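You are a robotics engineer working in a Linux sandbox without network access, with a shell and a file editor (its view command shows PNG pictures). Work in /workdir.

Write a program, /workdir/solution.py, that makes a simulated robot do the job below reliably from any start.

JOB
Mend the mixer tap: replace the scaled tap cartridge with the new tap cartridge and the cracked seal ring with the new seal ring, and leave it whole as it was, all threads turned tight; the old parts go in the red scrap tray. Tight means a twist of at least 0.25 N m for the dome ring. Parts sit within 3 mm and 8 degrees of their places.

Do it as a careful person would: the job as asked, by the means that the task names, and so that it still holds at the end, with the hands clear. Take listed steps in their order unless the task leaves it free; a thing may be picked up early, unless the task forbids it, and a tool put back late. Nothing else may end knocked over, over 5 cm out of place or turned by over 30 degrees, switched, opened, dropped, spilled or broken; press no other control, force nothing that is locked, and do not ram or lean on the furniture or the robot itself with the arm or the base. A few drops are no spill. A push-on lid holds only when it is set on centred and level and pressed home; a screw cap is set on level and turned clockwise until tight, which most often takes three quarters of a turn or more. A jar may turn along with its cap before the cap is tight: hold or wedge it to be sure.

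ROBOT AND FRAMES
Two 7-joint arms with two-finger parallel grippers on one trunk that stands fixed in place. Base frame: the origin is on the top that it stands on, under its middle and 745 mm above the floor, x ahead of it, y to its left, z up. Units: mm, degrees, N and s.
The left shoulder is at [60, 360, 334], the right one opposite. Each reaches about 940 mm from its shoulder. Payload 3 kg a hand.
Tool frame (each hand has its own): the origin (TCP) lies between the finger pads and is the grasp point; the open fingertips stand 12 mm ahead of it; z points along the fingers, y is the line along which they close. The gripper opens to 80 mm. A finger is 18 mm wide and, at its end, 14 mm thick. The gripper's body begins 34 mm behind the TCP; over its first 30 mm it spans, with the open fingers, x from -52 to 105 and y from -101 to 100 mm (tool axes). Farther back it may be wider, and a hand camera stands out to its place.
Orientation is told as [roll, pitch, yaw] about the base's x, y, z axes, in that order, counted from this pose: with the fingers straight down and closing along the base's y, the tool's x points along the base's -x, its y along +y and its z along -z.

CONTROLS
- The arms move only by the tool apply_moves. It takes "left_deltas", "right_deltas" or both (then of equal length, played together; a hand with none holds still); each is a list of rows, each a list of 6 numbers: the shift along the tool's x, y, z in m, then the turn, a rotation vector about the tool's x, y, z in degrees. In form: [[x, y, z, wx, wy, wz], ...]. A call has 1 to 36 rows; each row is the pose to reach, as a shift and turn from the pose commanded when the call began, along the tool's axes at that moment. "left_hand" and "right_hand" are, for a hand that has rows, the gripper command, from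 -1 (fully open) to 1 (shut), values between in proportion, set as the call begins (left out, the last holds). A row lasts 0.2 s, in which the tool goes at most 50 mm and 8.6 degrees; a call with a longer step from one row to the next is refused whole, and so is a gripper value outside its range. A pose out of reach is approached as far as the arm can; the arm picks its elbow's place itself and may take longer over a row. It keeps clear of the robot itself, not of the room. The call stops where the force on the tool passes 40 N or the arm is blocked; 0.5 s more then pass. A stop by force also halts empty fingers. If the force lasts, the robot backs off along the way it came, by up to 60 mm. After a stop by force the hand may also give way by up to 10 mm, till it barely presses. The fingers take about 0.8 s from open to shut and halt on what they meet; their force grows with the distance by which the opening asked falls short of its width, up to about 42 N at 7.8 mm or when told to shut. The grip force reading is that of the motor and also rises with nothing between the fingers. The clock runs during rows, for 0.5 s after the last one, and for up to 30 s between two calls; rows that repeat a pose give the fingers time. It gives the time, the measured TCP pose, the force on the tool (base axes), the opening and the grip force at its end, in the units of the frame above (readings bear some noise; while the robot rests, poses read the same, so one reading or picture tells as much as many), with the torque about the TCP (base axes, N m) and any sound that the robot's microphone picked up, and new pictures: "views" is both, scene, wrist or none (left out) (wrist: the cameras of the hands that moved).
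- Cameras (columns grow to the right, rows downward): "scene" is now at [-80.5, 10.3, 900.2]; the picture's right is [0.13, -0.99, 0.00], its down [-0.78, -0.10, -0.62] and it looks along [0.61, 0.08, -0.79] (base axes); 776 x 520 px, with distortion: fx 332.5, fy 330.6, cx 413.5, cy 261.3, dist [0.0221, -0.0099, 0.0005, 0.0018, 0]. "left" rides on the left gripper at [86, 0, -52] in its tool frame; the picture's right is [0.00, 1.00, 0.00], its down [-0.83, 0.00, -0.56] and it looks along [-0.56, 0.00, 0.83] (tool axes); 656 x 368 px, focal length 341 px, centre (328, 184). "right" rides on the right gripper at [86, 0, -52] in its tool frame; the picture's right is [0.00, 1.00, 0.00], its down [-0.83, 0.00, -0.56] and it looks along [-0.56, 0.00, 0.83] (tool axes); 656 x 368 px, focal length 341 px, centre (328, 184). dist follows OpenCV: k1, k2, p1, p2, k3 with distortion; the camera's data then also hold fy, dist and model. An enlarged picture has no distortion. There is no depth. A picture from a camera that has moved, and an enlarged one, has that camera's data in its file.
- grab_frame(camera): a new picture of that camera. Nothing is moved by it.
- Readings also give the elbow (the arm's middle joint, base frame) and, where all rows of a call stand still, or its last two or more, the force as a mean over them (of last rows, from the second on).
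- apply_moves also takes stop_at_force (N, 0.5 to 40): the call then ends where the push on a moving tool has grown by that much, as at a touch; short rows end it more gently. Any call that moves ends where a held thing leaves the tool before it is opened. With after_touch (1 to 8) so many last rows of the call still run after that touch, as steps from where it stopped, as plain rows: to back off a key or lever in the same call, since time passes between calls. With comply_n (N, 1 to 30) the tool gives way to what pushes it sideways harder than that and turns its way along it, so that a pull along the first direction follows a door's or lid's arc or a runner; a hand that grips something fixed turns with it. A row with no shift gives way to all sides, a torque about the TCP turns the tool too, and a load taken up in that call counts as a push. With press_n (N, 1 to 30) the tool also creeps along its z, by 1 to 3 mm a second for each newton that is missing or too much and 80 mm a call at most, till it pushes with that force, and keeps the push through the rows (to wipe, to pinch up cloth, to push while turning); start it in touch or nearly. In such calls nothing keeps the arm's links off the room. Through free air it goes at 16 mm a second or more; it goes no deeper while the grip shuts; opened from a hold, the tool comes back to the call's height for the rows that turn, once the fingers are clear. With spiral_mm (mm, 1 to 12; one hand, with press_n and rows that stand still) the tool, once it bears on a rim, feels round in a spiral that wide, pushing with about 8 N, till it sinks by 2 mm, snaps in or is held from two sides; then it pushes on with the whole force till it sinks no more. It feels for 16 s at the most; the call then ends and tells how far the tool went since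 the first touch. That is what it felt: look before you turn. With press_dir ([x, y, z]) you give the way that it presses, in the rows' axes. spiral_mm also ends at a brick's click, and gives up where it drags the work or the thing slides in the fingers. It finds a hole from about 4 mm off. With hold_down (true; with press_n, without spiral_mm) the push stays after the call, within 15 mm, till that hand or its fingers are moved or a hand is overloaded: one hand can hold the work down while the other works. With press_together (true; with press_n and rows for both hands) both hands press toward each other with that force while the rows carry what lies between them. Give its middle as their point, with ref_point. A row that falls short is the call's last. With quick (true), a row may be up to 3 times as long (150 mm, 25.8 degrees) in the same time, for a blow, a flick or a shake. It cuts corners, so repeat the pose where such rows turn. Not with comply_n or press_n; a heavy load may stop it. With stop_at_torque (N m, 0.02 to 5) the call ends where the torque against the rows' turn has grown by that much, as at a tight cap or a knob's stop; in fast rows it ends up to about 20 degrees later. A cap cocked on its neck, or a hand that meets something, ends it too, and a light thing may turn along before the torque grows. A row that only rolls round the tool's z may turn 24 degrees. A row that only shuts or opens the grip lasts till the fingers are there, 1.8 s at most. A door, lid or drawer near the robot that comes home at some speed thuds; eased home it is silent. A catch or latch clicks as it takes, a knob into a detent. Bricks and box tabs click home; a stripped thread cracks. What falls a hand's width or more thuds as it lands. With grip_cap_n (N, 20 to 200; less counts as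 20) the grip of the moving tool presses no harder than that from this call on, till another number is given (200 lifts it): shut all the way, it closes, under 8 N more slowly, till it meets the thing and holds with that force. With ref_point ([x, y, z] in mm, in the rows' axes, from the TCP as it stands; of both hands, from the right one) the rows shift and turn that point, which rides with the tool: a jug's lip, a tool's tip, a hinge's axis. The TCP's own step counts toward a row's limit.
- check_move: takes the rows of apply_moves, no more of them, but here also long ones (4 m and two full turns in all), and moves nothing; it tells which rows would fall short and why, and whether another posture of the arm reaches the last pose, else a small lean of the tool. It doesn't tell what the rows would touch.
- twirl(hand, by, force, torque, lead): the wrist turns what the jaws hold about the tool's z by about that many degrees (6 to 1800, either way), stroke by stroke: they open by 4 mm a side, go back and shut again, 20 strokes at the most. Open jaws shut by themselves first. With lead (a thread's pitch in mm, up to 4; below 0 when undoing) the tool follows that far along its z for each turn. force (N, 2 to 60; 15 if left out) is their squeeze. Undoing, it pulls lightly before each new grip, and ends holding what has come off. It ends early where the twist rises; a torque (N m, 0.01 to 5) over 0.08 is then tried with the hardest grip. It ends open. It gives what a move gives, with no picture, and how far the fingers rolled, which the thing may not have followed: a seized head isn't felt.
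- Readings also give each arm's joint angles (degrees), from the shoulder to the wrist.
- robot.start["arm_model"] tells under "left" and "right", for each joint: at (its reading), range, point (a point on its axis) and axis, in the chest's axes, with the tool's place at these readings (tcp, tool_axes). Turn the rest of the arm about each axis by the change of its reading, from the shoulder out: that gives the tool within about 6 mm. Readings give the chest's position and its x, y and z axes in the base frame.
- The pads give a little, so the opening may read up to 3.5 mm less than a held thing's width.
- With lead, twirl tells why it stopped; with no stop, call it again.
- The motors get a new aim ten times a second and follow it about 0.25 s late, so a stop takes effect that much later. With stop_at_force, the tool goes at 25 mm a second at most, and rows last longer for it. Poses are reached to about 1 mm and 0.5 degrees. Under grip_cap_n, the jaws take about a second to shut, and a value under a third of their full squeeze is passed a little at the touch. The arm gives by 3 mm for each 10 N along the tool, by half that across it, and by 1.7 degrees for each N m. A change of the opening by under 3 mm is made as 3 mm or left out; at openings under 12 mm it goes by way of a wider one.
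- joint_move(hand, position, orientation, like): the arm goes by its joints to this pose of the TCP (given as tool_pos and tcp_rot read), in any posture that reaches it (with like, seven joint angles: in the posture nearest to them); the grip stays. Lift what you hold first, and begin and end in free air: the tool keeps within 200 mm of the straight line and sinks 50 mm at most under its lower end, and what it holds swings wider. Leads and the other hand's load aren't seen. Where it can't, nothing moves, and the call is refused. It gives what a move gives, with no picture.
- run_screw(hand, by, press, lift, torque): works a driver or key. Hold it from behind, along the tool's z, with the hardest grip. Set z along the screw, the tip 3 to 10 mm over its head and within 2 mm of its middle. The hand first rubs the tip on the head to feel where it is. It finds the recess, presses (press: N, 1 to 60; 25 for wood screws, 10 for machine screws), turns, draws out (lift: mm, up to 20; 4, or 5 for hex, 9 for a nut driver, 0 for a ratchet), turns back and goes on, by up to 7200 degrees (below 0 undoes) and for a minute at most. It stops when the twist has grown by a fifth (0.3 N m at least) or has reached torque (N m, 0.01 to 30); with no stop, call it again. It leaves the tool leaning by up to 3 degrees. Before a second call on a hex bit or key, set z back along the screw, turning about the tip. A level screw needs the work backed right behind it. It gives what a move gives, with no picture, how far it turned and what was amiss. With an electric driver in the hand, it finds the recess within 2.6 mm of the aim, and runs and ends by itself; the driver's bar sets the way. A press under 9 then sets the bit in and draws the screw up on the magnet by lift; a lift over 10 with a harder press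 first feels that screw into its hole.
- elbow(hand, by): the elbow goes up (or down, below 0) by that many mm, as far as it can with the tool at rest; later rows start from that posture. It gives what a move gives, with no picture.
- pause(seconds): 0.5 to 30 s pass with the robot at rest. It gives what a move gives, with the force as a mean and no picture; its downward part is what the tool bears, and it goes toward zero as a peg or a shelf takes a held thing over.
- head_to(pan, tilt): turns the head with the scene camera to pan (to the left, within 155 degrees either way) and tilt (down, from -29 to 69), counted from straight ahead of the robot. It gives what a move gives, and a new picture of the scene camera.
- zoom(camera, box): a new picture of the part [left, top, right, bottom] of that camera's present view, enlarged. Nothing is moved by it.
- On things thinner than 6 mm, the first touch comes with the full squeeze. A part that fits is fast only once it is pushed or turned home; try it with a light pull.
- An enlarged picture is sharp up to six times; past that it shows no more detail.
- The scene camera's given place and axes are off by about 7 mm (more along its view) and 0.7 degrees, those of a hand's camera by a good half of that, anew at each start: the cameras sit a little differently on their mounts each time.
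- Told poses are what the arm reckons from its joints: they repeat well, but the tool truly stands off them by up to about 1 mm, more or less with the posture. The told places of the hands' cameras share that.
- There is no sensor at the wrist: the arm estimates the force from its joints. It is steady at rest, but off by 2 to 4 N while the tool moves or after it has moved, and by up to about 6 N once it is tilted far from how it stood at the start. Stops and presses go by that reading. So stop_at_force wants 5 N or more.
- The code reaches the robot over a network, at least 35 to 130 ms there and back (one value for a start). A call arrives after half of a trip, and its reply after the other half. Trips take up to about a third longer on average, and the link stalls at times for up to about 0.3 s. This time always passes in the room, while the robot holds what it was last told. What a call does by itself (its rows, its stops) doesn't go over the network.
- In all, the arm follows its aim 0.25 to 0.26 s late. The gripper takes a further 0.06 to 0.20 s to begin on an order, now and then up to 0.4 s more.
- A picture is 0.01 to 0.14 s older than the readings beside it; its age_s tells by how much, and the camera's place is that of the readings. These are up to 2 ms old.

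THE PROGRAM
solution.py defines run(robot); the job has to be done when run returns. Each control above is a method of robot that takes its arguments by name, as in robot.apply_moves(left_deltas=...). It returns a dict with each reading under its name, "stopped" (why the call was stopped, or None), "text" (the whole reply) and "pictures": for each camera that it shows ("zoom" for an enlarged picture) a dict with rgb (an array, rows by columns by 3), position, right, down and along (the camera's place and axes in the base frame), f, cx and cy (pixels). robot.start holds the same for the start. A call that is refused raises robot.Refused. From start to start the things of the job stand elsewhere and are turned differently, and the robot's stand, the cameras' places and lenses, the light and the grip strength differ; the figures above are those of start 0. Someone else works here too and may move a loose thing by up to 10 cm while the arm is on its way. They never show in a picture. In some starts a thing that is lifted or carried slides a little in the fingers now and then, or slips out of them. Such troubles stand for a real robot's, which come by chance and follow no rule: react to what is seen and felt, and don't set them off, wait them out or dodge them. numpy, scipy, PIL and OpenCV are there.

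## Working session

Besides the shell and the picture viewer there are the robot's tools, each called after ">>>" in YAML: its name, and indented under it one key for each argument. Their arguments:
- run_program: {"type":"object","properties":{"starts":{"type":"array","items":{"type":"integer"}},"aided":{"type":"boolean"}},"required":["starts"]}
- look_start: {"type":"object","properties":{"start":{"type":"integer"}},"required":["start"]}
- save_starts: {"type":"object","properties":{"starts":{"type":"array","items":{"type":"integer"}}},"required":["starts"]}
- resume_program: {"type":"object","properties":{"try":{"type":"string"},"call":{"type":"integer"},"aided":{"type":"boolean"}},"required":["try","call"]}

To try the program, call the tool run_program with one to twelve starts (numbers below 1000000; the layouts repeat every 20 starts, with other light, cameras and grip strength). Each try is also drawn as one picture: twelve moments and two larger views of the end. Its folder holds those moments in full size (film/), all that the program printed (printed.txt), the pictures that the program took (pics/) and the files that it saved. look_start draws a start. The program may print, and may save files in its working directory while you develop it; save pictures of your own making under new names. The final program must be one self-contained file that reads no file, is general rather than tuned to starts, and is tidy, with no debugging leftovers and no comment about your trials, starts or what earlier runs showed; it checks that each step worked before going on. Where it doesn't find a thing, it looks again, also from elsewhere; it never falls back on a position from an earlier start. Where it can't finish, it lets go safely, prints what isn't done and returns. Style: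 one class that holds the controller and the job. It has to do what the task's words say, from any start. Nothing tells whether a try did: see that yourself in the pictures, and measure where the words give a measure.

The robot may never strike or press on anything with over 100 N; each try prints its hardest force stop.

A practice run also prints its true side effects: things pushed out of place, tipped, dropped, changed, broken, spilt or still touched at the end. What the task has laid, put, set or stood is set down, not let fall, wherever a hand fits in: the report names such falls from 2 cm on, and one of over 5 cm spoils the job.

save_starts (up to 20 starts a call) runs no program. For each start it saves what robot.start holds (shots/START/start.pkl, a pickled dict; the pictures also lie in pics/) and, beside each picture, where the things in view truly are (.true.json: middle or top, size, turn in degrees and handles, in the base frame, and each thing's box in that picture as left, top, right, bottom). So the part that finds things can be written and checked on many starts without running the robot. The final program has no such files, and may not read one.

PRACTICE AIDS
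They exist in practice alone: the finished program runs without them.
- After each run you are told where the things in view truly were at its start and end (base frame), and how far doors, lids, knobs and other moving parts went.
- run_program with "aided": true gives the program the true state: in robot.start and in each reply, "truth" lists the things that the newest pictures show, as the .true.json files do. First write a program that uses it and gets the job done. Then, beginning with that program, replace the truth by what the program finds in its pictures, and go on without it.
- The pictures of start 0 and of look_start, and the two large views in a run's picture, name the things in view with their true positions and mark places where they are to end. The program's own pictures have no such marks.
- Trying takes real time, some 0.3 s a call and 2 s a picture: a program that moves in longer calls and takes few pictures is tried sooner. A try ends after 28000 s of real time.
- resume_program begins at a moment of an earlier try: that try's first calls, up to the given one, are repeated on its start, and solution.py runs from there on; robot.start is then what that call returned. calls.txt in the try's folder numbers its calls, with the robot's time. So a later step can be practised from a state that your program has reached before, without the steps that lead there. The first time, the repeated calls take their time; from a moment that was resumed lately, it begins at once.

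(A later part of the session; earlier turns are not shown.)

```bash
cd /workdir; wc -l src/*.py; cat src/d_job.py
```

```text
  133 src/a_geometry.py
  193 src/b_vision.py
  140 src/c_shapes.py
  720 src/d_job.py
 1186 total


# ---------------------------------------------------------------- the job

class TapMender:
    """Drives the arms and does the job. The right hand works; the left fetches what is out of its reach."""

    def __init__(self, robot):
        self.robot, self.reading, self.mounts = robot, dict(robot.start), {}
        self.hand, self.aim = "left", None
        self.held, self.in_hand, self.way = None, None, None
        all_round, square = range(0, 360, 15), (90, 0, 180, 270)
        cartridge_leans = [(0, (0, 30, 60)), (-90, all_round)]
        self.table = make_thing("table", TABLE)
        self.table.pose = np.eye(4)
        self.board = make_thing("board", BOARD + TAP, BOARD_BULK, [(0, range(0, 360, 4))])
        self.tap = make_thing("tap", TAP)
        self.tray = make_thing("scrap tray", TRAY, TRAY_BULK, [(0, range(0, 180, 8))])
        self.leaflet = make_thing("leaflet", LEAFLET, LEAFLET_BULK, [(0, range(0, 360, 4))])
        self.lever = make_thing(
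            "lever", LEVER, LEVER[:2], [(0, range(0, 360, 10))],
            seat=115.0, grips=grips([14.5], 44.6, (90, 270, 60, 120, 240, 300)), side_grips=[])
        self.dome = make_thing(
            "dome ring", DOME, DOME[:1], [(0, [0]), (180, [0])],
            seat=86.0, grips=grips([14.5], 49.0, all_round), side_grips=[(12, 49.0, 68)])
        self.old_cartridge = make_thing(
            "old cartridge", cartridge_shape(ANY, ANY, ANY), None, cartridge_leans, (BLUE, -1, 0.04),
            seat=64.0, grips=grips([63.5], 8.0, square), side_grips=[(16, 34.4, 90)])
        self.cartridge = make_thing(
            "new cartridge", cartridge_shape(BLUE, WHITE, BRASS), None, cartridge_leans, (BLUE, -1, 1),
            seat=64.0, grips=grips([63.5], 8.0, square), side_grips=[(46, 24.1, 70), (16, 34.4, 90)])
        self.old_seal = make_thing(
            "old seal ring", seal_shape(ANY, ANY), None, [(0, [0])], (GREEN, -1, 0.015),
            seat=96.2, grips=grips([8, 11.7], 37.0, all_round, give=27), side_grips=[(3, 37.0, 90)])
        self.seal = make_thing(
            "new seal ring", seal_shape(GREEN, NOT_GREEN), None, [(0, [0])], (GREEN, 0.015, 1),
            seat=96.2, grips=grips([8, 11.7], 37.0, all_round, give=22), side_grips=[(3, 37.0, 68)],
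            wall_grips=grips([14.5], 7.7, all_round, aside=14.1, spare=6.6))
        self.parts = [self.lever, self.dome, self.old_cartridge, self.cartridge, self.old_seal, self.seal]
        self.things = [self.table, self.board, self.tap, self.tray, self.leaflet] + self.parts
        self.seals, self.stack = self.parts[4:], [self.cartridge, self.seal, self.dome, self.lever]
        self.jobs = [self.old_cartridge, self.old_seal] + self.stack
        self.done = []

    # ------------------------------------------------------------ driving the hand in use

    @staticmethod
    def require(condition, trouble):
        if not condition:
            raise RuntimeError(trouble)

    def read(self, name):
        return np.array(self.reading[f"{self.hand}_{name}"], float)

    def tool(self):
        attitude = Rotation.from_euler("xyz", self.read("tcp_rot"), degrees=True).as_matrix()
        return frame(self.read("tool_pos"), 0, attitude @ DOWN)

    def heading(self):
        return posture(self.hand, self.aim)[3]

    def pressing(self):
        return np.linalg.norm(self.read("wrist_force")) > 5.5

    def play(self, rows, **options):
        """Plays rows and keeps track of the commanded pose and the load; tells whether the call was stopped."""
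        self.reading = {**self.reading, "heard": None,
                        **self.robot.apply_moves(**{f"{self.hand}_deltas": rows}, **options)}
        stopped, thing = bool(self.reading["stopped"]), self.held
        aim = after_row(self.aim, rows[-1])
        self.aim = after_row(aim, row_to(aim, self.tool()), 1.0 if stopped else 0.0 if self.pressing() else 0.35)
        if thing:
            thing.pose = self.tool() @ self.in_hand
            if self.read("grip_width") < self.way.widths[0]:
                self.held = None
                raise RuntimeError(f"the {thing.name} slipped out of the fingers")
        return stopped

    def move(self, goals, step=40.0, **options):
        """Leads the tool through these poses, dwelling at the corners; tells whether it was stopped on the way."""
        path = [pose for here, there in zip([self.aim] + goals, goals)
                for pose in between(self.hand, here, there, step) + [there]][:-1]
        while path:
            rows = [row_to(self.aim, pose) for pose in path[:36]]
            count = next((k for k, row in enumerate(rows) if np.linalg.norm(row[3:]) > 165), len(rows))
            if self.play(rows[:count], **options):
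                return True
            path = path[count:]
        return False

    def feel(self, goal, step=5.0, force=12):
        """Goes toward a pose until the tool meets something; gives the height by which it stays above it."""
        self.move([goal], step, stop_at_force=force)
        return self.tool()[2, 3] - goal[2, 3]

    def roll(self, degrees, rise=0.0, step=20.0, **options):
        """Turns the upright tool anticlockwise about its axis; tells whether it was stopped."""
        shares = np.linspace(0, 1, int(np.ceil(abs(degrees) / step)) + 1)[1:]
        return self.play([[0, 0, -rise * share / 1000, 0, 0, -degrees * share] for share in shares], **options)

    def set_opening(self, opening):
        self.play([[0.0] * 6], **{f"{self.hand}_hand": float(np.clip(1 - opening / 40, -1, 1))})

    def relax(self):
        """Gives way until the tool no longer presses on anything."""
        for _ in range(3):
            if self.pressing():
                self.move([frame(self.read("wrist_force") / [7, 7, 3.3]) @ self.aim], 3)

    def let_go(self):
        self.relax()
        self.held = None
        if self.way:
            self.set_opening(self.way.opening)
            self.way = None

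    # ------------------------------------------------------------ keeping clear

    def obstacles(self, *without):
        return [shape for thing in self.things if thing.pose is not None and thing not in without
                for shape in placed(thing.bulk, thing.pose)]

    def arm_parts(self, tool, opening):
        return [*placed(finger_shape(round(opening)) + PALM, tool), *placed(SLEEVE, forearm_pose(self.hand, tool))]

    def load_parts(self, tool):
        return list(placed(self.held.bulk, tool @ self.in_hand)) if self.held else []

    def is_clear(self, tools, obstacles, opening):
        return all(gap(part, shape) > 12 for tool in tools
                   for part in self.arm_parts(tool, opening) + self.load_parts(tool) for shape in obstacles)

    def travel(self, goal):
        """Goes up, across and down to a pose, no higher than it takes to pass everything."""
        obstacles, opening = self.obstacles(self.held), float(self.read("grip_width"))
        for height in range(100, 420, 10):
            over = [raised(pose, max(0, height - pose[2, 3])) for pose in (self.aim, goal)]
            if self.is_clear(over + between(self.hand, *over, 15), obstacles, opening):
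                corners = [pose for pose, last in zip(over + [goal], [self.aim] + over) if not np.allclose(pose, last)]
                self.require(not self.move(corners, 25 if self.held else 40), "the arm was stopped on its way")
                self.require(np.linalg.norm(self.tool()[:3, 3] - goal[:3, 3]) < 8, "the arm fell short")
                return
        raise RuntimeError("there is no clear way for the hand")

    def in_range(self, tool):
        values = posture(self.hand, tool)
        return (abs(values[3] - middle_heading(self.hand, values[:3])) < 150
                and 340 < apart(values, SHOULDERS[self.hand]) < 802)

    def reaches(self, goal):
        rows = [row_to(self.aim, pose) for pose in between(self.hand, self.aim, goal, 100)[::-3][::-1]]
        return "fall short" not in self.robot.check_move(**{f"{self.hand}_deltas": rows})["text"]

    def choose(self, options, thing, level, room):
        """The best of (cost, tool pose, opening, tag) options at which the hand and its load fit in.

        What rises above the level and is nearer than room adds to the cost.
        """
        obstacles, best, least = self.obstacles(thing), None, np.inf
        standing = np.array([shape.high[2] > level + 2 for shape in obstacles])
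        for cost, tool, opening, tag in sorted(options, key=lambda option: option[0]):
            if cost >= least or not self.in_range(tool):
                continue
            for rise in (0, 25, 60):
                arm, load = self.arm_parts(raised(tool, rise), opening), self.load_parts(raised(tool, rise))
                gaps = np.array([min(gap(part, shape) for part in (arm + load if high else arm))
                                 for shape, high in zip(obstacles, standing)])
                cost += np.sum(np.maximum(room - gaps[standing], 0) ** 2) if gaps.min() > 1 else np.inf
                if cost >= least:
                    break
            if cost < least and (tilt(tool) > 165 or self.reaches(tool)):
                best, least = (tool, tag), cost
        self.require(best, f"there is no room for the hand at the {thing.name}")
        return best

    def park(self):
        self.travel(tool_pose(560, 520 * np.sign(SHOULDERS[self.hand][1]), 400, 0))

    def use(self, hand):
        """Hands the work to this arm, with the other one out of the way."""
        if hand != self.hand:
            self.park()
            self.hand = hand
            self.aim = self.tool()

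    # ------------------------------------------------------------ looking

    def look(self):
        view = make_view(self.robot.grab_frame(camera=self.hand)["pictures"][self.hand], self.mounts.get(self.hand))
        view.fingers = [(finger_shape(round(float(self.read("grip_width")))), self.tool())]
        return view

    def look_round(self, point, headings):
        """Views from over a point, or as much higher as it takes, at headings from the wrist's middle."""
        views, obstacles = [], self.obstacles()
        headings = middle_heading(self.hand, point) + np.array(headings)
        for heading in headings[::1 if self.heading() < headings.mean() else -1]:
            goal = tool_pose(*point, heading)
            while not self.is_clear([goal], obstacles, 80):
                goal = raised(goal, 10)
            self.travel(goal)
            if self.read("grip_width") < 75:
                self.set_opening(80)
            views.append(self.look())
        return views

    def screen(self, views, thing):
        """Tells the views what may hide the thing."""
        others = [other for other in self.things[2:] if other is not thing and other.pose is not None]
        for view in views:
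            view.screens = view.fingers + [(other.bulk, other.pose) for other in others]

    def ground(self, point):
        """The height of the flat top on which something would come to lie at this point."""
        tops = [shape for thing in (self.board, self.tap, self.tray) if thing.pose is not None
                for shape in placed(thing.bulk[:2 if thing is self.board else 1], thing.pose)]
        return max((top.high[2] for top in tops if (top.planes @ np.r_[point[:2], top.high[2] - 1.5, 1]).max() < 0),
                   default=0.0)

    def seeds(self, thing, view, centre, radius):
        """Poses in which the view may show the thing, each slid along its ray onto the ground there."""
        def allowed(places):
            return np.linalg.norm(places[..., :2] - centre[:2], axis=-1) < radius

        for pose in search(thing.looks, [raised(rest, BOARD_TOP) for rest in thing.rests], view, allowed):
            middle = moved(pose, middle_of(thing.looks))
            ray = middle - view.pose[:3, 3]
            yield frame(ray / ray[2] * (self.ground(middle) - BOARD_TOP)) @ pose

    def perches(self, thing):
        """Poses in which a part may sit on the tap or, for the old seal ring, on the old cartridge."""
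        if not hasattr(thing, "seat"):
            return []
        base = self.seat(thing)
        if thing is self.old_seal and self.old_cartridge.pose is not None:
            base = self.old_cartridge.pose @ frame(CARTRIDGE_SHOULDER * UP)
        askew = [frame(12 * UP, yaw, turn("x", 25)) for yaw in range(0, 360, 60) if thing in self.seals]
        return [base @ place for place in [frame(rise * UP) for rise in (0, 5, 10, 16, 24, 32)] + askew]

    def plausible(self, thing, pose, views):
        """Tells whether a pose has the thing's colour and doesn't lie within something else."""
        tone, least, most = thing.hue
        nested = [self.old_cartridge, self.old_seal]
        main, others = next(placed(thing.bulk, pose)), self.obstacles(*(nested if thing in nested else [thing]))
        free = self.on_tap(pose) or all(gap(main, shape) > -7 for shape in others)
        return free and least < tint(thing.looks, pose, views, tone) < most

    def spot(self, thing, views, centre, radius):
        """The pose of a thing in these views, or None where they don't show it."""
        def best(poses, slack, reaches, so_far=(0.0, None)):
            fits = [fit(thing.looks, pose, views, slack, reaches) for pose in poses]
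            scored = [(likeness(thing.looks, pose, views), pose) for pose in fits if self.plausible(thing, pose, views)]
            return max([so_far] + scored, key=lambda pair: pair[0])

        self.screen(views, thing)
        score, pose = best([] if thing.pose is None else [thing.pose], [3, 3, 3, 2, 2, 4], (8, 5, 3, 2, 2))
        for view in [None] + views:
            if score < 0.52:
                seeds = self.seeds(thing, view, centre, radius) if view else self.perches(thing)
                score, pose = best(seeds, [5, 5, 4, 4, 4, 8], (12, 8, 5, 3, 2, 2), (score, pose))
        if pose is not None and thing is self.cartridge and not self.on_tap(pose):
            turns = [fit(thing.looks, pose @ frame(yaw=yaw), views, [1, 1, 1, 1, 1, 8], (6, 3, 2))
                     for yaw in range(0, 360, 15)]
            pose = max(turns, key=lambda turned: np.sum(edges_found(thing.looks, turned, views) - 0.4))
        if pose is not None and tilt(pose) < 5:
            score, pose = best([frame(pose[:3, 3], bearing(pose[:3, 0]))], [2, 2, 2, 0, 0, 3], (4, 3, 2, 2))
        thing.score = score
        return pose if score > 0.35 else None

    def refit_tap(self, views):
        self.screen(views, self.tap)
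        pose = fit(TAP, self.tap.pose, views, [2, 2, 0, 0, 0, 1], (6, 4, 3, 2, 2))
        if likeness(TAP, pose, views) < 0.28:
            self.mounts.pop(self.hand)
            raise RuntimeError("the tap is not where it was")
        self.tap.pose = pose

    def inspect(self, thing, hand):
        """Looks at a thing from close by and from several sides; tells whether it is there."""
< truncated lines 286-421 >
...unscrew()
        else:
            self.take(thing)
        start = self.aim
        stuck = self.move([raised(start, 14)], 2) or self.tool()[2, 3] < start[2, 3] + 10
        self.require(not stuck and self.read("wrist_force")[2] > -8, f"the {thing.name} doesn't come off")
        self.held = thing
        self.move([raised(start, 46 if thing is self.old_seal else 16)], 2)

    def check_grip(self):
        """Looks how the held thing sits in the fingers, as it may have slid; tells whether it was made out."""
        thing, view, back = self.held, self.look(), np.linalg.inv(self.tool())
        view.pose, view.screens = back @ view.pose, [(view.fingers[0][0], np.eye(4))]
        width, squash = float(self.read("grip_width")), np.eye(4)
        if thing in self.seals and 14 < width < 33:
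            across = self.in_hand[1, :3]
            squash[:3, :3] -= (1 - width / 37) * np.outer(across, across)
        seeds = [nudged(np.eye(4), [x, 0, z, 0, pitch, 0]) @ self.in_hand @ squash
                 for x in (0, -5, 5) for z in (0, 6) for pitch in (0, -12, 12)]
        fits = [fit(thing.looks, seed, [view], [3, 0.3, 3, 1.5, 4, 1], (8, 5, 3, 2, 2)) for seed in seeds]
        scores = [likeness(thing.looks, pose, [view]) for pose in fits]
        seen = fits[int(np.argmax(scores))] @ np.linalg.inv(squash)
        change = row_to(self.in_hand, seen)
        slid = np.linalg.norm(change[:3]) > 0.002 or np.linalg.norm(change[3:5]) > 3
        if max(scores) > 0.3 and (slid or thing is self.seal):
            self.in_hand = seen
        return max(scores) > 0.3

    def put_down(self, places, room, headings, into=None):
        """Sets the held thing down at the best of these (cost, point) places, upright if the grip allows."""
        thing = self.held
        lean = posture(self.hand, np.linalg.inv(self.in_hand))[4:]
        steep = np.linalg.norm(lean)
        lean *= 0 if steep > 80 else 1 - 12 / steep if steep > 45 else 1
        options = []
        for heading in headings:
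            tool = tool_pose(0, 0, 0, heading, *lean)
            lowest = min(moved(tool @ self.in_hand, thing.looks[0].corners)[:, 2].min(), -13.5)
            foot = at_height(moved(tool @ self.in_hand, middle_of(thing.looks)), lowest)
            for cost, point in places:
                wanted = bearing(point - SHOULDERS[self.hand]) if 45 < steep <= 80 else self.heading()
                options.append((cost + abs(wrapped(heading - wanted)) / 5, frame(point - foot) @ tool,
                                self.way.opening, None))
        tool, _ = self.choose(options, thing, max(point[2] for _, point in places), room)
        place = tool @ self.in_hand
        self.travel(raised(tool, max(30, 105 - tool[2, 3])))
        if into:
            self.confirm(into)
        if thing not in self.seals:
            self.check_grip()
        lack = self.feel(self.holding_at(place, 4)) + 4
        self.require(lack < 15, f"the {thing.name} met something on its way down")
        if not self.reading["stopped"]:
            self.feel(self.holding_at(place, -1), 1, 8)
        self.let_go()
        if tilt(thing.pose) <= 45:
            thing.pose = frame(at_height(thing.pose[:3, 3], self.ground(thing.pose[:3, 3])), bearing(thing.pose[:3, 0]))

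    def put_aside(self):
        """Sets the held thing down on a free part of the board that both arms reach."""
        points = moved(self.board.pose, [(x, y, BOARD_TOP) for x in range(-210, 211, 30) for y in range(-100, 81, 30)])
        standing = [shape for shape in self.obstacles(self.held) if shape.high[2] > BOARD_TOP + 2]
        free = np.min([np.linalg.norm(points[:, None, :2] - shape.points[::3, :2], axis=2).min(1)
                       for shape in standing], axis=0)
        places = [(apart(point, self.held.pose[:3, 3]) + 3 * max(0, 90 - room), point) for point, room in zip(points, free)
                  if room > 40 and all(370 < apart(point, shoulder) < 770 for shoulder in SHOULDERS.values())]
        self.put_down(places, 25, range(0, 360, 15))

    def fetch(self, thing):
        """Ends with the right hand holding the thing from its top."""
        for _ in range(4):
            self.locate(thing)
            self.pick_up(thing)
            if self.hand == "right" and any(self.way is way for way in thing.grips):
                return
            self.put_aside()
        raise RuntimeError(f"the {thing.name} won't stand upright")

    def holding_at(self, pose, rise=0.0):
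        """The tool's pose that has the held part in this pose, or so much above it."""
        return raised(pose @ np.linalg.inv(self.in_hand), rise)

    def insert(self, seat, hover, allowance, force=12):
        """Lines the held part up so far above its seat and leads it down, a little aside if it keeps catching."""
        for aside in ((0, 0), (0, 0), (0, 0.9), (0, -0.9), (0.9, 0), (-0.9, 0)):
            self.move([self.holding_at(seat, hover)], 3)
            self.require(self.check_grip(), f"the {self.held.name} doesn't sit right in the fingers")
            self.move([self.holding_at(seat, hover)], 3)
            over, goal = (self.holding_at(seat, rise) @ frame((*aside, 0)) for rise in (hover - 4, -2))
            self.move([over, goal], 2.5, stop_at_force=force)
            if self.held.pose[2, 3] - seat[2, 3] < allowance:
                return
        raise RuntimeError(f"the {self.held.name} doesn't go to its seat")

    def facing(self, point, heading):
        """The upright pose at a point that a held round part has when the tool is at this heading."""
        return frame(point, heading - posture(self.hand, np.linalg.inv(self.in_hand))[3])

    def regrip(self, heading):
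        """Takes the dome ring anew, at the same height and this heading."""
        height = self.tool()[2, 3]
        self.let_go()
        self.roll(heading - self.heading())
        self.move([tool_pose(*self.tap.pose[:2, 3], height, heading)], 5)
        self.grip(self.dome, self.dome.grips[0])

    def unscrew(self):
        """Turns the dome ring until a light pull finds it free, and ends holding it."""
        first = middle_heading(self.hand, self.tap.pose[:3, 3]) - 120
        self.take(self.dome, first)
        for _ in range(10):
            self.require(not self.roll(240, 1.0), "the dome ring doesn't turn")
            aim, height = self.aim, self.tool()[2, 3]
            self.move([raised(aim, 4)], 1.5)
            if self.tool()[2, 3] > height + 2.5 and self.read("wrist_force")[2] > -5:
                return
            self.move([aim], 2)
            self.regrip(first)
        raise RuntimeError("the dome ring doesn't come off its thread")

    def tighten(self):
        """Turns the dome ring down until it bears a twist well above what counts as tight."""
        first = middle_heading(self.hand, self.tap.pose[:3, 3]) + 120
        self.take(self.dome, first)
        for _ in range(14):
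            slack = self.read("ft_torque")[2]
            if self.roll(-240, -1.2, 15, stop_at_torque=0.55) or self.read("ft_torque")[2] - slack > 0.35:
                twists = []
                for _ in range(3):
                    self.roll(-3, step=1)
                    twists.append(self.read("ft_torque")[2])
                if min(max(twists), max(twists) - slack) > 0.45:
                    self.roll(1)
                    self.let_go()
                    return
            self.regrip(first)
        raise RuntimeError("the dome ring doesn't get tight")

    # ------------------------------------------------------------ the steps

    def survey(self):
        self.aim = self.tool()
        self.use("right")
        scene = self.find_board()
        views = self.calibrate()
        for part in (self.lever, self.dome, self.old_cartridge, self.old_seal):
            part.pose = self.seat(part)
        scene.fingers = []
        fit(self.board.looks, self.board.pose, [scene], np.zeros(6), (10, 6, 4, 3, 2), [4, 4, 6, 0.5, 0.5, 0.5])
        for thing in (self.leaflet, self.tray, self.cartridge, self.seal):
            thing.pose = self.spot(thing, [scene] + views[:4], self.tap.pose[:3, 3], 450)
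        for thing in (self.tray, self.cartridge, self.seal):
            if thing.pose is None:
                self.locate(thing)

    def take_off(self, thing):
        """Takes a part off the tap and sets it aside."""
        self.locate(thing)
        if self.on_tap(thing.pose):
            self.pick_up(thing)
            self.put_aside()
            self.locate(thing)
        self.require(not self.on_tap(thing.pose), f"the {thing.name} is still on the tap")

    def scrap(self, thing):
        """Puts an old part in the tray. The old seal ring comes out of the tap on the old cartridge's neck."""
        self.locate(self.tray, self.scrap_hand())
        self.locate(thing, self.scrap_hand())
        if not self.in_tray(thing):
            self.pick_up(thing)
            riding = thing is self.old_cartridge and self.old_seal not in self.done
            if riding:
                self.old_seal.pose = None
            ends = [(25.0 * (39 - abs(x)), moved(self.tray.pose, (x, 0, TRAY_FLOOR))) for x in (-39, 39, -33, 33, -25, 25)]
            self.put_down(ends, 7, bearing(self.tray.pose[:3, 0]) + np.arange(0, 360, 15), self.tray)
            if riding:
                self.old_seal.pose = thing.pose @ frame(CARTRIDGE_SHOULDER * UP)
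            self.locate(thing, self.hand)
        self.require(self.in_tray(thing), f"the {thing.name} isn't in the tray")
        self.done.append(thing)

    def scrap_hand(self):
        """The hand that reaches both ends of the tray."""
        return "right" if apart(self.tray.pose[:3, 3], SHOULDERS["right"]) < 765 else "left"

    def verify(self, thing):
        """Looks whether a part that was fitted is still seated."""
        self.locate(thing)
        if not self.is_seated(thing):
            self.done.remove(thing)
            raise RuntimeError(f"the {thing.name} has left its seat")

    def refit(self, thing):
        """Puts a part on the tap, unless it is there, and looks whether it is seated."""
        if self.on_tap(thing.pose):
            self.locate(thing)
        if thing is self.dome or not self.is_seated(thing):
            (self.fit_cartridge, self.fit_seal, self.fit_dome, self.fit_lever)[self.stack.index(thing)]()
            self.let_go()
            self.locate(thing)
        self.require(self.is_seated(thing), f"the {thing.name} isn't seated")
        self.done.append(thing)

    def fit_cartridge(self):
        self.locate(self.tap)
        self.fetch(self.cartridge)
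        self.travel(self.holding_at(self.seat(self.cartridge), 48))
        self.insert(self.seat(self.cartridge), 42, 2)

    def fit_seal(self):
        """Slips the squeezed ring over the stem, where it rounds out, and down the neck."""
        thing, heading = self.seal, bearing(self.tap.pose[:3, 0]) + 90
        self.verify(self.cartridge)
        neck = moved(self.cartridge.pose, CARTRIDGE_SHOULDER * UP)
        if self.on_tap(thing.pose):
            self.take(thing)
            self.held, heading = thing, self.heading()
        else:
            self.fetch(thing)
            self.travel(self.holding_at(self.facing(neck, heading), 48))
            upright = self.check_grip() and abs(self.in_hand[1, 2]) < 0.12
            self.require(upright, "the new seal ring doesn't sit right in the fingers")
            self.move([self.holding_at(self.facing(neck, heading), 42)], 3)
            self.require(self.feel(self.holding_at(self.facing(neck, heading), 24), 2.5) < 3,
                         "the new seal ring misses the stem")
        self.insert(self.facing(neck, heading), 24, 4, 9)

    def fit_dome(self):
        thing = self.dome
        if not self.on_tap(thing.pose):
            self.verify(self.seal)
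        if not self.is_seated(thing, 6):
            self.fetch(thing)
            seat = self.facing(self.seat(thing)[:3, 3], middle_heading(self.hand, self.tap.pose[:3, 3]) + 120)
            self.travel(self.holding_at(seat, 60))
            self.insert(seat, 54, 6.5)
            self.let_go()
        self.tighten()
        thing.pose = self.seat(thing)

    def fit_lever(self):
        thing = self.lever
        if not self.on_tap(thing.pose):
            self.locate(self.cartridge)
        self.fetch(thing)
        seat = frame(at_height(moved(self.cartridge.pose, 60 * UP), thing.seat), bearing(self.cartridge.pose[:3, 0]))
        self.travel(self.holding_at(seat, 32))
        self.insert(seat, 26, 4, 22)
        self.feel(raised(self.aim, -15), 0.7, 34)

    def next_step(self):
        """What has to be done next, going by where the parts were last seen: words and action."""
        if any(thing.pose is None for thing in (self.tap, self.tray, self.cartridge, self.seal)):
            return "finding the tap and the parts", self.survey
        part = next(part for part in self.jobs if part not in self.done)
        above = self.stack[self.stack.index(part) + 1:] if part in self.stack else self.stack * self.on_tap(part.pose)
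        for other in above[::-1]:
            if self.on_tap(other.pose):
                return f"taking the {other.name} off", lambda: self.take_off(other)
        if part in self.stack:
            return f"fitting the {part.name}", lambda: self.refit(part)
        return f"scrapping the {part.name}", lambda: self.scrap(part)

    def free_hand(self):
        """Sets down what the hand holds, if need be right where it is, and rises clear."""
        def set_aside():
            if self.held:
                self.move([raised(self.aim, 20)], 2)
                self.put_aside()

        def set_down():
            if self.held:
                self.feel(raised(self.aim, 13 - self.aim[2, 3]))

        def rise():
            self.let_go()
            self.move([raised(self.aim, max(0, 170 - self.aim[2, 3]))], 10)

        for action in (set_aside, set_down, rise):
            self.attempt("freeing the hand", action)

    def attempt(self, words, action):
        try:
            action()
            return True
        except (RuntimeError, self.robot.Refused) as trouble:
            print(f"Trouble in {words}: {trouble}")
            return False

    def run(self):
        setbacks = []
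        while len(self.done) < len(self.jobs) and len(setbacks) < 16:
            words, action = self.next_step()
            if setbacks.count(words) == 6:
                break
            if not self.attempt(words, action):
                setbacks.append(words)
                self.free_hand()
        self.attempt("taking the hand clear", self.park)
        left = [("fitting the " if part in self.stack else "scrapping the ") + part.name
                for part in self.jobs if part not in self.done]
        print("Not done: " + ", ".join(left) if left else "The tap is mended.")


def run(robot):
    TapMender(robot).run()
```

```bash
cd /workdir; sed -n 284,424p src/d_job.py
```

```text
            if self.hand not in self.mounts:
                self.calibrate()
            height = max(100, moved(thing.pose, corners_of(thing.looks))[:, 2].max() + 55, 170 * (thing is self.tray))
            headings = (-100, 0, 100) if thing is self.cartridge and not at_tap else (-30, 60)
            views = self.look_round(at_height(self.tap.pose[:3, 3] if at_tap else middle, height), headings)
            if at_tap:
                self.refit_tap(views)
            if thing is self.tap:
                return True
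            thing.pose = self.spot(thing, views, middle, 160)
            if thing.pose is None:
                return False
            if np.linalg.norm(moved(thing.pose, middle_of(thing.looks)) - middle) < 25:
                return True
        return False

    def locate(self, thing, hand="right"):
        """Finds a thing, from elsewhere if it isn't where it was; ends with this hand over it if it reaches."""
        for along in (0, 140, -120, None):
            if thing.pose is not None and self.inspect(thing, hand):
                return
            self.require(along is not None, f"the {thing.name} is not to be seen")
            self.use("right")
            lookout = moved(self.tap.pose, (along, 0, 300))
            thing.pose = self.spot(thing, self.look_round(lookout, (-135, -45, 45, 135)), lookout, 450)

    def confirm(self, thing):
        """Takes a last look, from where the hand is, that a thing hasn't been moved."""
        view = self.look()
        self.screen([view], thing)
        pose = fit(thing.looks, thing.pose, [view], [0.5, 0.5, 0, 0, 0, 0.5], (4, 3, 2))
        there = self.on_tap(pose) or likeness(thing.looks, pose, [view]) > 0.55 * thing.score
        self.require(there, f"the {thing.name} has moved")
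        thing.pose = pose

    def find_board(self):
        """Finds the board roughly with the head's camera; gives the view that showed it."""
        height, width = self.robot.start["pictures"]["scene"]["rgb"].shape[:2]
        solids = [BOARD[0], TAP[0]]
        for pan in (None, 0, 35, -35):
            if pan is not None:
                self.robot.head_to(pan=pan, tilt=52)
            view = make_view(self.robot.zoom(camera="scene", box=[0, 0, width, height])["pictures"]["zoom"])
            seeds = search(solids, self.board.rests, view, lambda p: (np.abs(p[..., :2] - [500, 0]) < 400).all(-1))
            fits = [fit(solids, raised(pose, -pose[2, 3]), [view], [10, 10, 0, 0, 0, 4], (5, 3, 2)) for pose in seeds]
            scores = [likeness(solids, pose, [view]) for pose in fits]
            if max(scores, default=0) > 0.22:
                self.board.pose = self.tap.pose = fits[int(np.argmax(scores))]
                return view
        raise RuntimeError("the tap's board is not to be seen")

    def calibrate(self):
        """Measures the tap's place together with the mounting error of the hand's camera; gives the views."""
        views, pose = [], self.board.pose
        self.mounts.pop(self.hand, None)
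        for height, reaches in ((300, (32, 24, 16, 10, 6, 4, 3)), (200, (12, 8, 5, 3, 2, 2))):
            views += self.look_round(moved(pose, height * UP), (-135, -45, 45, 135))
            self.screen(views, self.tap)
            for view in views:
                view.pose = view.told @ np.linalg.inv(views[0].told) @ views[0].pose
                view.screens.append(([lathe([(25, 60), (25, 140)], sides=12)], pose))
            pose = fit(self.board.looks, pose, views, [10, 10, 0, 0, 0, 3], reaches, [4, 4, 5, 0.5, 0.5, 0.5])
            self.require(likeness(self.board.looks, pose, views) > 0.3, "the hand's camera doesn't show the tap")
        if self.hand == "right":
            self.board.pose = self.tap.pose = pose
        self.mounts[self.hand] = np.linalg.inv(views[0].told) @ views[0].pose
        return views

    # ------------------------------------------------------------ handling the parts

    def seat(self, thing, rise=0.0):
        return self.tap.pose @ frame((thing.seat + rise) * UP)

    def is_keyed(self, thing):
        return thing is self.lever or thing is self.cartridge

    def on_tap(self, pose):
        return pose is not None and apart(pose[:3, 3], self.tap.pose[:3, 3]) < 20 and pose[2, 3] > 55

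    def is_seated(self, thing, rise=1.5):
        if not self.on_tap(thing.pose):
            return False
        off = np.linalg.inv(self.seat(thing)) @ thing.pose
        askew = self.is_keyed(thing) and abs(bearing(off[:3, 0])) > 6
        return np.hypot(*off[:2, 3]) < 2.2 and -2 < off[2, 3] < rise and tilt(off) < 5 and not askew

    def in_tray(self, thing):
        x, y, z = moved(np.linalg.inv(self.tray.pose) @ thing.pose, middle_of(thing.looks))
        return abs(x) < 58 and abs(y) < 38 and z < 30

    def grip_options(self, thing):
        on_stand = thing is self.seal and thing.pose[2, 3] > BOARD_TOP + 5 and not self.on_tap(thing.pose)
        ways = thing.wall_grips if on_stand else thing.grips
        if tilt(thing.pose) > 45:
            above = bearing(thing.pose[2, :2])
            ways = [grip_way(tool_pose(0, 0, height, above, 0, pitch) @ frame(yaw=flip), width, 2000.0 * rank)
                    for rank, (height, width, pitch) in enumerate(thing.side_grips) for flip in (0, 180)[:pitch // 45]]
        for way in ways:
            tool = thing.pose @ way.pose
            cost = way.cost + abs(posture(self.hand, tool)[3] - middle_heading(self.hand, tool[:3, 3]) - 45) / 10
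            cost += 1000 * abs(tool[2, 1])
            if self.is_keyed(thing) and tilt(thing.pose) <= 45:
                at_seat = self.seat(thing) @ way.pose
                cost += 50 * (1 + way.pose[1, 0]) + 5000 * (self.hand == "right" and not self.in_range(at_seat))
            yield cost, tool, way.opening, way

    def grip(self, thing, way):
        """Shuts the fingers on a thing and checks that they hold it."""
        self.way = way
        self.set_opening(0)
        self.require(way.widths[0] < self.read("grip_width") < way.widths[1], f"the fingers missed the {thing.name}")

    def take(self, thing, heading=None):
        """Brings the fingers round a thing that was just seen and shuts them."""
        corners = moved(thing.pose, corners_of(thing.looks))
        options = list(self.grip_options(thing))
        if heading is not None:
            options = [(abs(posture(self.hand, option[1])[3] - heading), *option[1:]) for option in options]
        tool, way = self.choose(options, thing, corners[:, 2].min(), 15)
        self.set_opening(way.opening)
        self.travel(raised(tool, corners[:, 2].max() + 30 - tool[2, 3]))
        self.confirm(thing)
        tool = thing.pose @ way.pose
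        self.require(self.feel(tool) < 3, f"the fingers met something at the {thing.name}")
        self.relax()
        self.grip(thing, way)
        self.in_hand = np.linalg.inv(way.pose)
        self.in_hand[[0, 2], 3] = moved(np.linalg.inv(self.tool()), thing.pose[:3, 3])[[0, 2]]

    def pick_up(self, thing):
        if thing is self.dome and self.on_tap(thing.pose) and thing.pose[2, 3] < self.seat(thing)[2, 3] + 6:
            self.unscrew()
        else:
            self.take(thing)
        start = self.aim
        stuck = self.move([raised(start, 14)], 2) or self.tool()[2, 3] < start[2, 3] + 10
        self.require(not stuck and self.read("wrist_force")[2] > -8, f"the {thing.name} doesn't come off")
        self.held = thing
        self.move([raised(start, 46 if thing is self.old_seal else 16)], 2)

    def check_grip(self):
```

```bash
cd /workdir; cat src/a_geometry.py src/b_vision.py
```

```text
from functools import lru_cache
from types import SimpleNamespace

import cv2
import numpy as np
from scipy.ndimage import map_coordinates
from scipy.spatial import ConvexHull
from scipy.spatial.transform import Rotation

UP = np.array([0.0, 0.0, 1.0])


# ---------------------------------------------------------------- frames

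def turn(axis, degrees):
    return Rotation.from_euler(axis, degrees, degrees=True).as_matrix()


def frame(position=(0, 0, 0), yaw=0.0, lean=np.eye(3)):
    """A 4 x 4 pose: leant first, then turned about the vertical."""
    pose = np.eye(4)
    pose[:3, :3], pose[:3, 3] = turn("z", yaw) @ lean, position
    return pose


def moved(pose, points):
    return np.asarray(points, float) @ pose[:3, :3].T + pose[:3, 3]


def nudged(pose, step):
    """The pose shifted by step[:3] and turned about its origin by the rotation vector step[3:]."""
    out = pose.copy()
    out[:3, :3] = Rotation.from_rotvec(step[3:], degrees=True).as_matrix() @ pose[:3, :3]
    out[:3, 3] += step[:3]
    return out


def bearing(vector):
    return float(np.degrees(np.arctan2(vector[1], vector[0])))


def wrapped(degrees):
    return (degrees + 180.0) % 360.0 - 180.0


def at_height(point, z):
    return np.array([point[0], point[1], z], float)


def raised(pose, rise):
    return frame(rise * UP) @ pose


def tilt(pose):
    """The angle between a pose's z and the vertical."""
    return float(np.degrees(np.arccos(np.clip(pose[2, 2], -1, 1))))


def apart(a, b):
    """The level distance between two points."""
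    return float(np.hypot(a[0] - b[0], a[1] - b[1]))


# ---------------------------------------------------------------- shapes

def solid(corners, tone=None, spacing=2.5):
    """A convex solid: its faces, and points along its edges with the two faces that meet there.

    Its tone is the mix of red, green and blue in which it outshines what lies around it.
    A solid without a tone is not looked for; it only hides things and stands in the way.
    """
    corners = np.asarray(corners, float)
    hull = ConvexHull(corners)
    normals, rows = hull.equations[:, :3], []
    for face, (ends, others) in enumerate(zip(hull.simplices, hull.neighbors)):
        for k, other in enumerate(others):
            if other > face and normals[face] @ normals[other] < 0.99999:
                start, span = corners[ends[k - 1]], corners[ends[k - 2]] - corners[ends[k - 1]]
                length = np.linalg.norm(span)
                count = max(1, round(length / spacing))
                rows += [[start + span * (i + 0.5) / count, span / length, normals[face], normals[other]]
                         for i in range(count)]
    points, tangents, first, second = np.array(rows).transpose(1, 0, 2)
    return SimpleNamespace(planes=np.unique(hull.equations.round(6), axis=0), corners=corners, tone=tone,
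                           points=points, tangents=tangents, first=first, second=second)


def box(xs, ys, zs, tone=None, spacing=2.5):
    return solid([(x, y, z) for x in xs for y in ys for z in zs], tone, spacing)


def lathe(profile, tone=None, centre=(0, 0), sides=40):
    """A round solid from (radius, height) pairs."""
    angles = np.arange(sides) * 2 * np.pi / sides
    return solid([(centre[0] + r * np.cos(a), centre[1] + r * np.sin(a), z)
                  for r, z in profile for a in angles], tone)


def slab(half_x, half_y, radius, z):
    """The corners of a level rectangle with rounded corners."""
    return [(sx * (half_x - radius + radius * np.cos(a)), sy * (half_y - radius + radius * np.sin(a)), z)
            for sx in (-1, 1) for sy in (-1, 1) for a in np.linspace(0, np.pi / 2, 5)]


def bar(half_width, thickness, root, tip, tone):
    """A bar along y; root and tip give y and the height of its top."""
    return solid([(x, y, z - depth) for x in (-half_width, half_width) for y, z in (root, tip)
                  for depth in (0, thickness)], tone)


def corners_of(solids):
    return np.concatenate([shape.corners for shape in solids])


def middle_of(solids):
    """The middle of a thing's main solid."""
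    return solids[0].corners.mean(0)


def placed(solids, pose):
    """The solids as they stand in the room: sample points, their faces and their bounds."""
    for shape in solids:
        points = moved(pose, np.vstack([shape.points, shape.corners, shape.corners.mean(0)]))
        yield SimpleNamespace(points=points, planes=shape.planes @ np.linalg.inv(pose),
                              low=points.min(0), high=points.max(0))


def gap(one, other):
    """How far two placed solids are apart at least; below zero where they overlap."""
    bounds = max((one.low - other.high).max(), (other.low - one.high).max())
    if bounds > 40:
        return bounds
    return min((a.points @ b.planes[:, :3].T + b.planes[:, 3]).max(1).min() for a, b in ((one, other), (other, one)))


# ---------------------------------------------------------------- seeing

def project(view, points):
    local = (points - view.pose[:3, 3]) @ view.pose[:3, :3]
    return view.centre + view.f * local[..., :2] / np.maximum(local[..., 2:], 1.0)


def make_view(picture, mount=None):
    """A picture with its camera's pose, put right by the camera's measured mounting error."""
    told = np.eye(4)
    told[:3] = np.column_stack([picture[key] for key in ("right", "down", "along", "position")])
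    rgb = picture["rgb"].astype(np.float32)
    return SimpleNamespace(rgb=cv2.GaussianBlur(rgb / rgb.mean(), (0, 0), 0.8), told=told,
                           pose=told if mount is None else told @ mount, f=picture["f"],
                           centre=np.array([picture["cx"], picture["cy"]]) - 0.5, screens=[], maps={})


def hidden(points, eye, solids, pose):
    """Tells which of the points these solids hide from the eye."""
    back = np.linalg.inv(pose)
    points, eye = moved(back, points), moved(back, eye)
    result = np.zeros(len(points), bool)
    for shape in solids:
        near = points @ shape.planes[:, :3].T + shape.planes[:, 3] + 0.3
        far = shape.planes[:, :3] @ eye + shape.planes[:, 3] + 0.3
        share = near / np.where(near == far, 1e-9, near - far)
        enters = np.where(near > 0, np.where(far > 0, 2.0, share), 0.0).max(axis=1)
        leaves = np.where((near <= 0) & (far > 0), share, 1.0).min(axis=1)
        result |= enters < leaves
    return result


def outline(solids, pose, view, clip=True):
    """The edges that the view should show: points in the thing's frame, outward normals, tones."""
    eye = moved(np.linalg.inv(pose), view.pose[:3, 3])
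    found = []
    for shape in solids:
        if shape.tone is None:
            continue
        rays = eye - shape.points
        first, second = (shape.first * rays).sum(1) > 0, (shape.second * rays).sum(1) > 0
        keep = first != second
        if not any(shape.tone):
            keep |= first & second & ((shape.first * shape.second).sum(1) < 0.6)
        outward = np.cross(shape.tangents, rays)
        outward *= np.where((outward * (shape.first + shape.second)).sum(1) < 0, -1, 1)[:, None]
        found.append(np.stack([shape.points, shape.tangents, outward / np.linalg.norm(outward, axis=1)[:, None],
                               np.broadcast_to(shape.tone, rays.shape)], 1)[keep])
    points, tangents, outward, tones = np.concatenate(found).transpose(1, 0, 2)
    world = moved(pose, points)
    pixels = project(view, world)
    along = project(view, moved(pose, points + 0.1 * tangents)) - pixels
    normals = along[:, ::-1] * [1, -1] / (np.linalg.norm(along, axis=1)[:, None] + 1e-9)
    normals *= np.sign(((project(view, moved(pose, points + 0.1 * outward)) - pixels) * normals).sum(1))[:, None]
    keep = ((pixels > 2) & (pixels < np.array(view.rgb.shape[1::-1]) - 3)).all(1) | (not clip)
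    for screen, place in [(solids, pose)] + view.screens:
        keep[keep] = ~hidden(world[keep], view.pose[:3, 3], screen, place)
    return points[keep], normals[keep], tones[keep]


def edge_offsets(view, pixels, normals, tones, reach):
    """How far along each normal the picture's edge lies, and how clear that edge is (0 to 1)."""
    steps = np.arange(-reach - 1, reach + 1.01, 0.5)
    spots = pixels[:, None] + steps[:, None] * normals[:, None]
    colours = np.stack([map_coordinates(view.rgb[..., c], [spots[..., 1], spots[..., 0]], order=1, mode="nearest")
                        for c in range(3)], -1)
    fall = colours[:, :-2] - colours[:, 2:]
    strength = np.where(tones.any(1)[:, None], (fall * tones[:, None]).sum(-1), 0.4 * np.linalg.norm(fall, axis=-1))
    before, here, after = strength[:, :-2], strength[:, 1:-1], strength[:, 2:]
    clear = np.where((here >= before) & (here > after) & (here > 0), here ** 2 / (here ** 2 + 0.025 ** 2), 0)
    best = (clear * np.sqrt(np.abs(here)) * np.exp(-(steps[2:-2] / reach) ** 2)).argmax(1)
    pick = np.arange(len(pixels)), best
    bend = np.minimum(before[pick] - 2 * here[pick] + after[pick], -1e-9)
    return steps[2:-2][best] + np.clip(0.25 * (before[pick] - after[pick]) / bend, -0.25, 0.25), clear[pick]


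def fit(solids, pose, views, slack, reaches=(8, 5, 3, 2, 2), mount_slack=None):
    """Draws a thing's pose onto its edges in the views.

    slack tells how far each of the six pose values is likely to be off. With mount_slack,
    the mounting error that the views' camera has in all of them is fitted too.
    """
    slack = np.r_[slack, np.zeros(6) if mount_slack is None else mount_slack]
    free, values, start = np.flatnonzero(slack), np.zeros(12), [view.pose for view in views]

    def seen(values, outlines):
        placed = nudged(pose, values[:6])
        for view, camera in zip(views, start):
            view.pose = camera @ nudged(np.eye(4), values[6:])
        return [project(view, moved(placed, lines[0])) for view, lines in zip(views, outlines)]

    for reach in reaches:
        outlines = [outline(solids, nudged(pose, values[:6]), view) for view in views]
        normals = np.concatenate([lines[1] for lines in outlines])
        if len(normals) < 12:
            return pose
        pixels = seen(values, outlines)
        offsets, clear = np.concatenate([edge_offsets(view, spots, *lines[1:], reach) for view, spots, lines
                                         in zip(views, pixels, outlines) if len(spots)], axis=1)
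        pull = np.column_stack([((np.concatenate(seen(values + 0.01 * np.eye(12)[k], outlines))
                                  - np.concatenate(pixels)) * normals).sum(1) / 0.01 for k in free])
        step, stiffness = np.zeros(len(free)), 4.0 / slack[free] ** 2
        for spread in np.geomspace(reach, 0.2 * reach, 6):
            weights = clear / (1 + ((offsets - pull @ step) / spread) ** 2) ** 2
            step = np.linalg.solve(pull.T * weights @ pull + np.diag(stiffness),
                                   pull.T * weights @ offsets - stiffness * values[free])
        values[free] += step
        seen(values, outlines)
    return nudged(pose, values[:6])


def edges_found(solids, pose, views):
    """For each point of the expected outlines: how clearly (0 to 1) an edge lies right there."""
    found = [np.zeros(0)]
    for view in views:
        points, normals, tones = outline(solids, pose, view)
        if len(points):
            offsets, clear = edge_offsets(view, project(view, moved(pose, points)), normals, tones, 2)
            found.append(clear * (np.abs(offsets) < 1.0))
    return np.concatenate(found)


def likeness(solids, pose, views):
    """The share of the expected outlines that the views show."""
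    found = edges_found(solids, pose, views)
    return found.sum() / (len(found) + 10)


def tint(solids, pose, views, tone):
    """How much the colour just inside the outline of a thing's main solid leans toward a tone."""
    colours = []
    for view in views:
        points, normals, _ = outline(solids[:1], pose, view)
        columns, rows = (project(view, moved(pose, points)) - 1.5 * normals).round().astype(int).T
        colours += list(view.rgb[rows, columns] + 0.01)
    return np.median(np.dot(colours, tone) / np.sum(colours, axis=1)) if colours else 0.0


def edge_map(view, tone):
    """For 16 directions and each pixel: how clear an edge of this tone lies close by."""
    if tone not in view.maps:
        slopes = [cv2.Sobel(view.rgb, -1, dx, 1 - dx) / -8 for dx in (1, 0)]
        layers = []
        for angle in np.arange(16) * np.pi / 8:
            fall, skew = (slopes[0] * np.float32(np.cos(a)) + slopes[1] * np.float32(np.sin(a))
                          for a in (angle, angle + np.pi / 2))
            fall, skew = (x @ np.float32(tone) if any(tone) else 0.4 * np.linalg.norm(x, axis=-1) for x in (fall, skew))
            strength = np.maximum(fall - np.abs(skew), 0) ** 2
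            layers.append(np.pad(cv2.dilate(strength / (strength + 0.025 ** 2), np.ones((5, 5))), 1))
        view.maps[tone] = np.array(layers, np.float16)
    return view.maps[tone]


def on_level(view, pixels, z):
    """Where the rays through these pixels meet the level z."""
    rays = np.dstack([(pixels - view.centre) / view.f, np.ones(pixels.shape[:2])]) @ view.pose[:3, :3].T
    return view.pose[:3, 3] + rays * (z - view.pose[2, 3]) / np.minimum(rays[..., 2:], -1e-3)


def search(solids, rests, view, allowed, count=6):
    """Slides a thing over the picture in each of its resting poses; gives the likeliest poses.

    allowed tells, for an array of places of the thing's middle, which of them to try.
    """
    height, width = view.rgb.shape[:2]
    grid = np.dstack(np.meshgrid(np.arange(2, width, 4.0), np.arange(2, height, 4.0)))
    tiles = [np.s_[row:row + 32, column:column + 32]
             for row in range(0, len(grid), 32) for column in range(0, len(grid[0]), 32)]
    bare = SimpleNamespace(**{**vars(view), "screens": []})
    found = []
    for rest in rests:
        middle = moved(rest, middle_of(solids))
        places = on_level(view, grid, middle[2])
        tried = allowed(places)
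        for tile in tiles:
            shifts = places[tile][tried[tile]] - middle
            if not len(shifts):
                continue
            points, normals, tones = outline(solids, frame(shifts.mean(0)) @ rest, bare, clip=False)
            some = np.linspace(0, len(points) - 1, 70).astype(int)
            pixels = project(view, moved(rest, points[some])[:, None] + shifts).round().astype(int) + 1
            columns, rows = pixels[..., 0].clip(0, width + 1), pixels[..., 1].clip(0, height + 1)
            layers = np.round(np.arctan2(normals[some, 1], normals[some, 0]) * 8 / np.pi).astype(int) % 16
            scores = np.mean([edge_map(view, tuple(tone))[layer, row, column] for tone, layer, row, column
                              in zip(tones[some], layers, rows, columns)], axis=0, dtype=np.float32)
            found += [(scores[k], frame(shifts[k]) @ rest) for k in np.argsort(-scores)[:count]]
    best = []
    for _, pose in sorted(found, key=lambda pair: -pair[0]):
        if len(best) < count and all(np.abs(pose - other)[:3].max(0) @ [40, 0, 40, 1] > 14 for other in best):
            best.append(pose)
    return best
```

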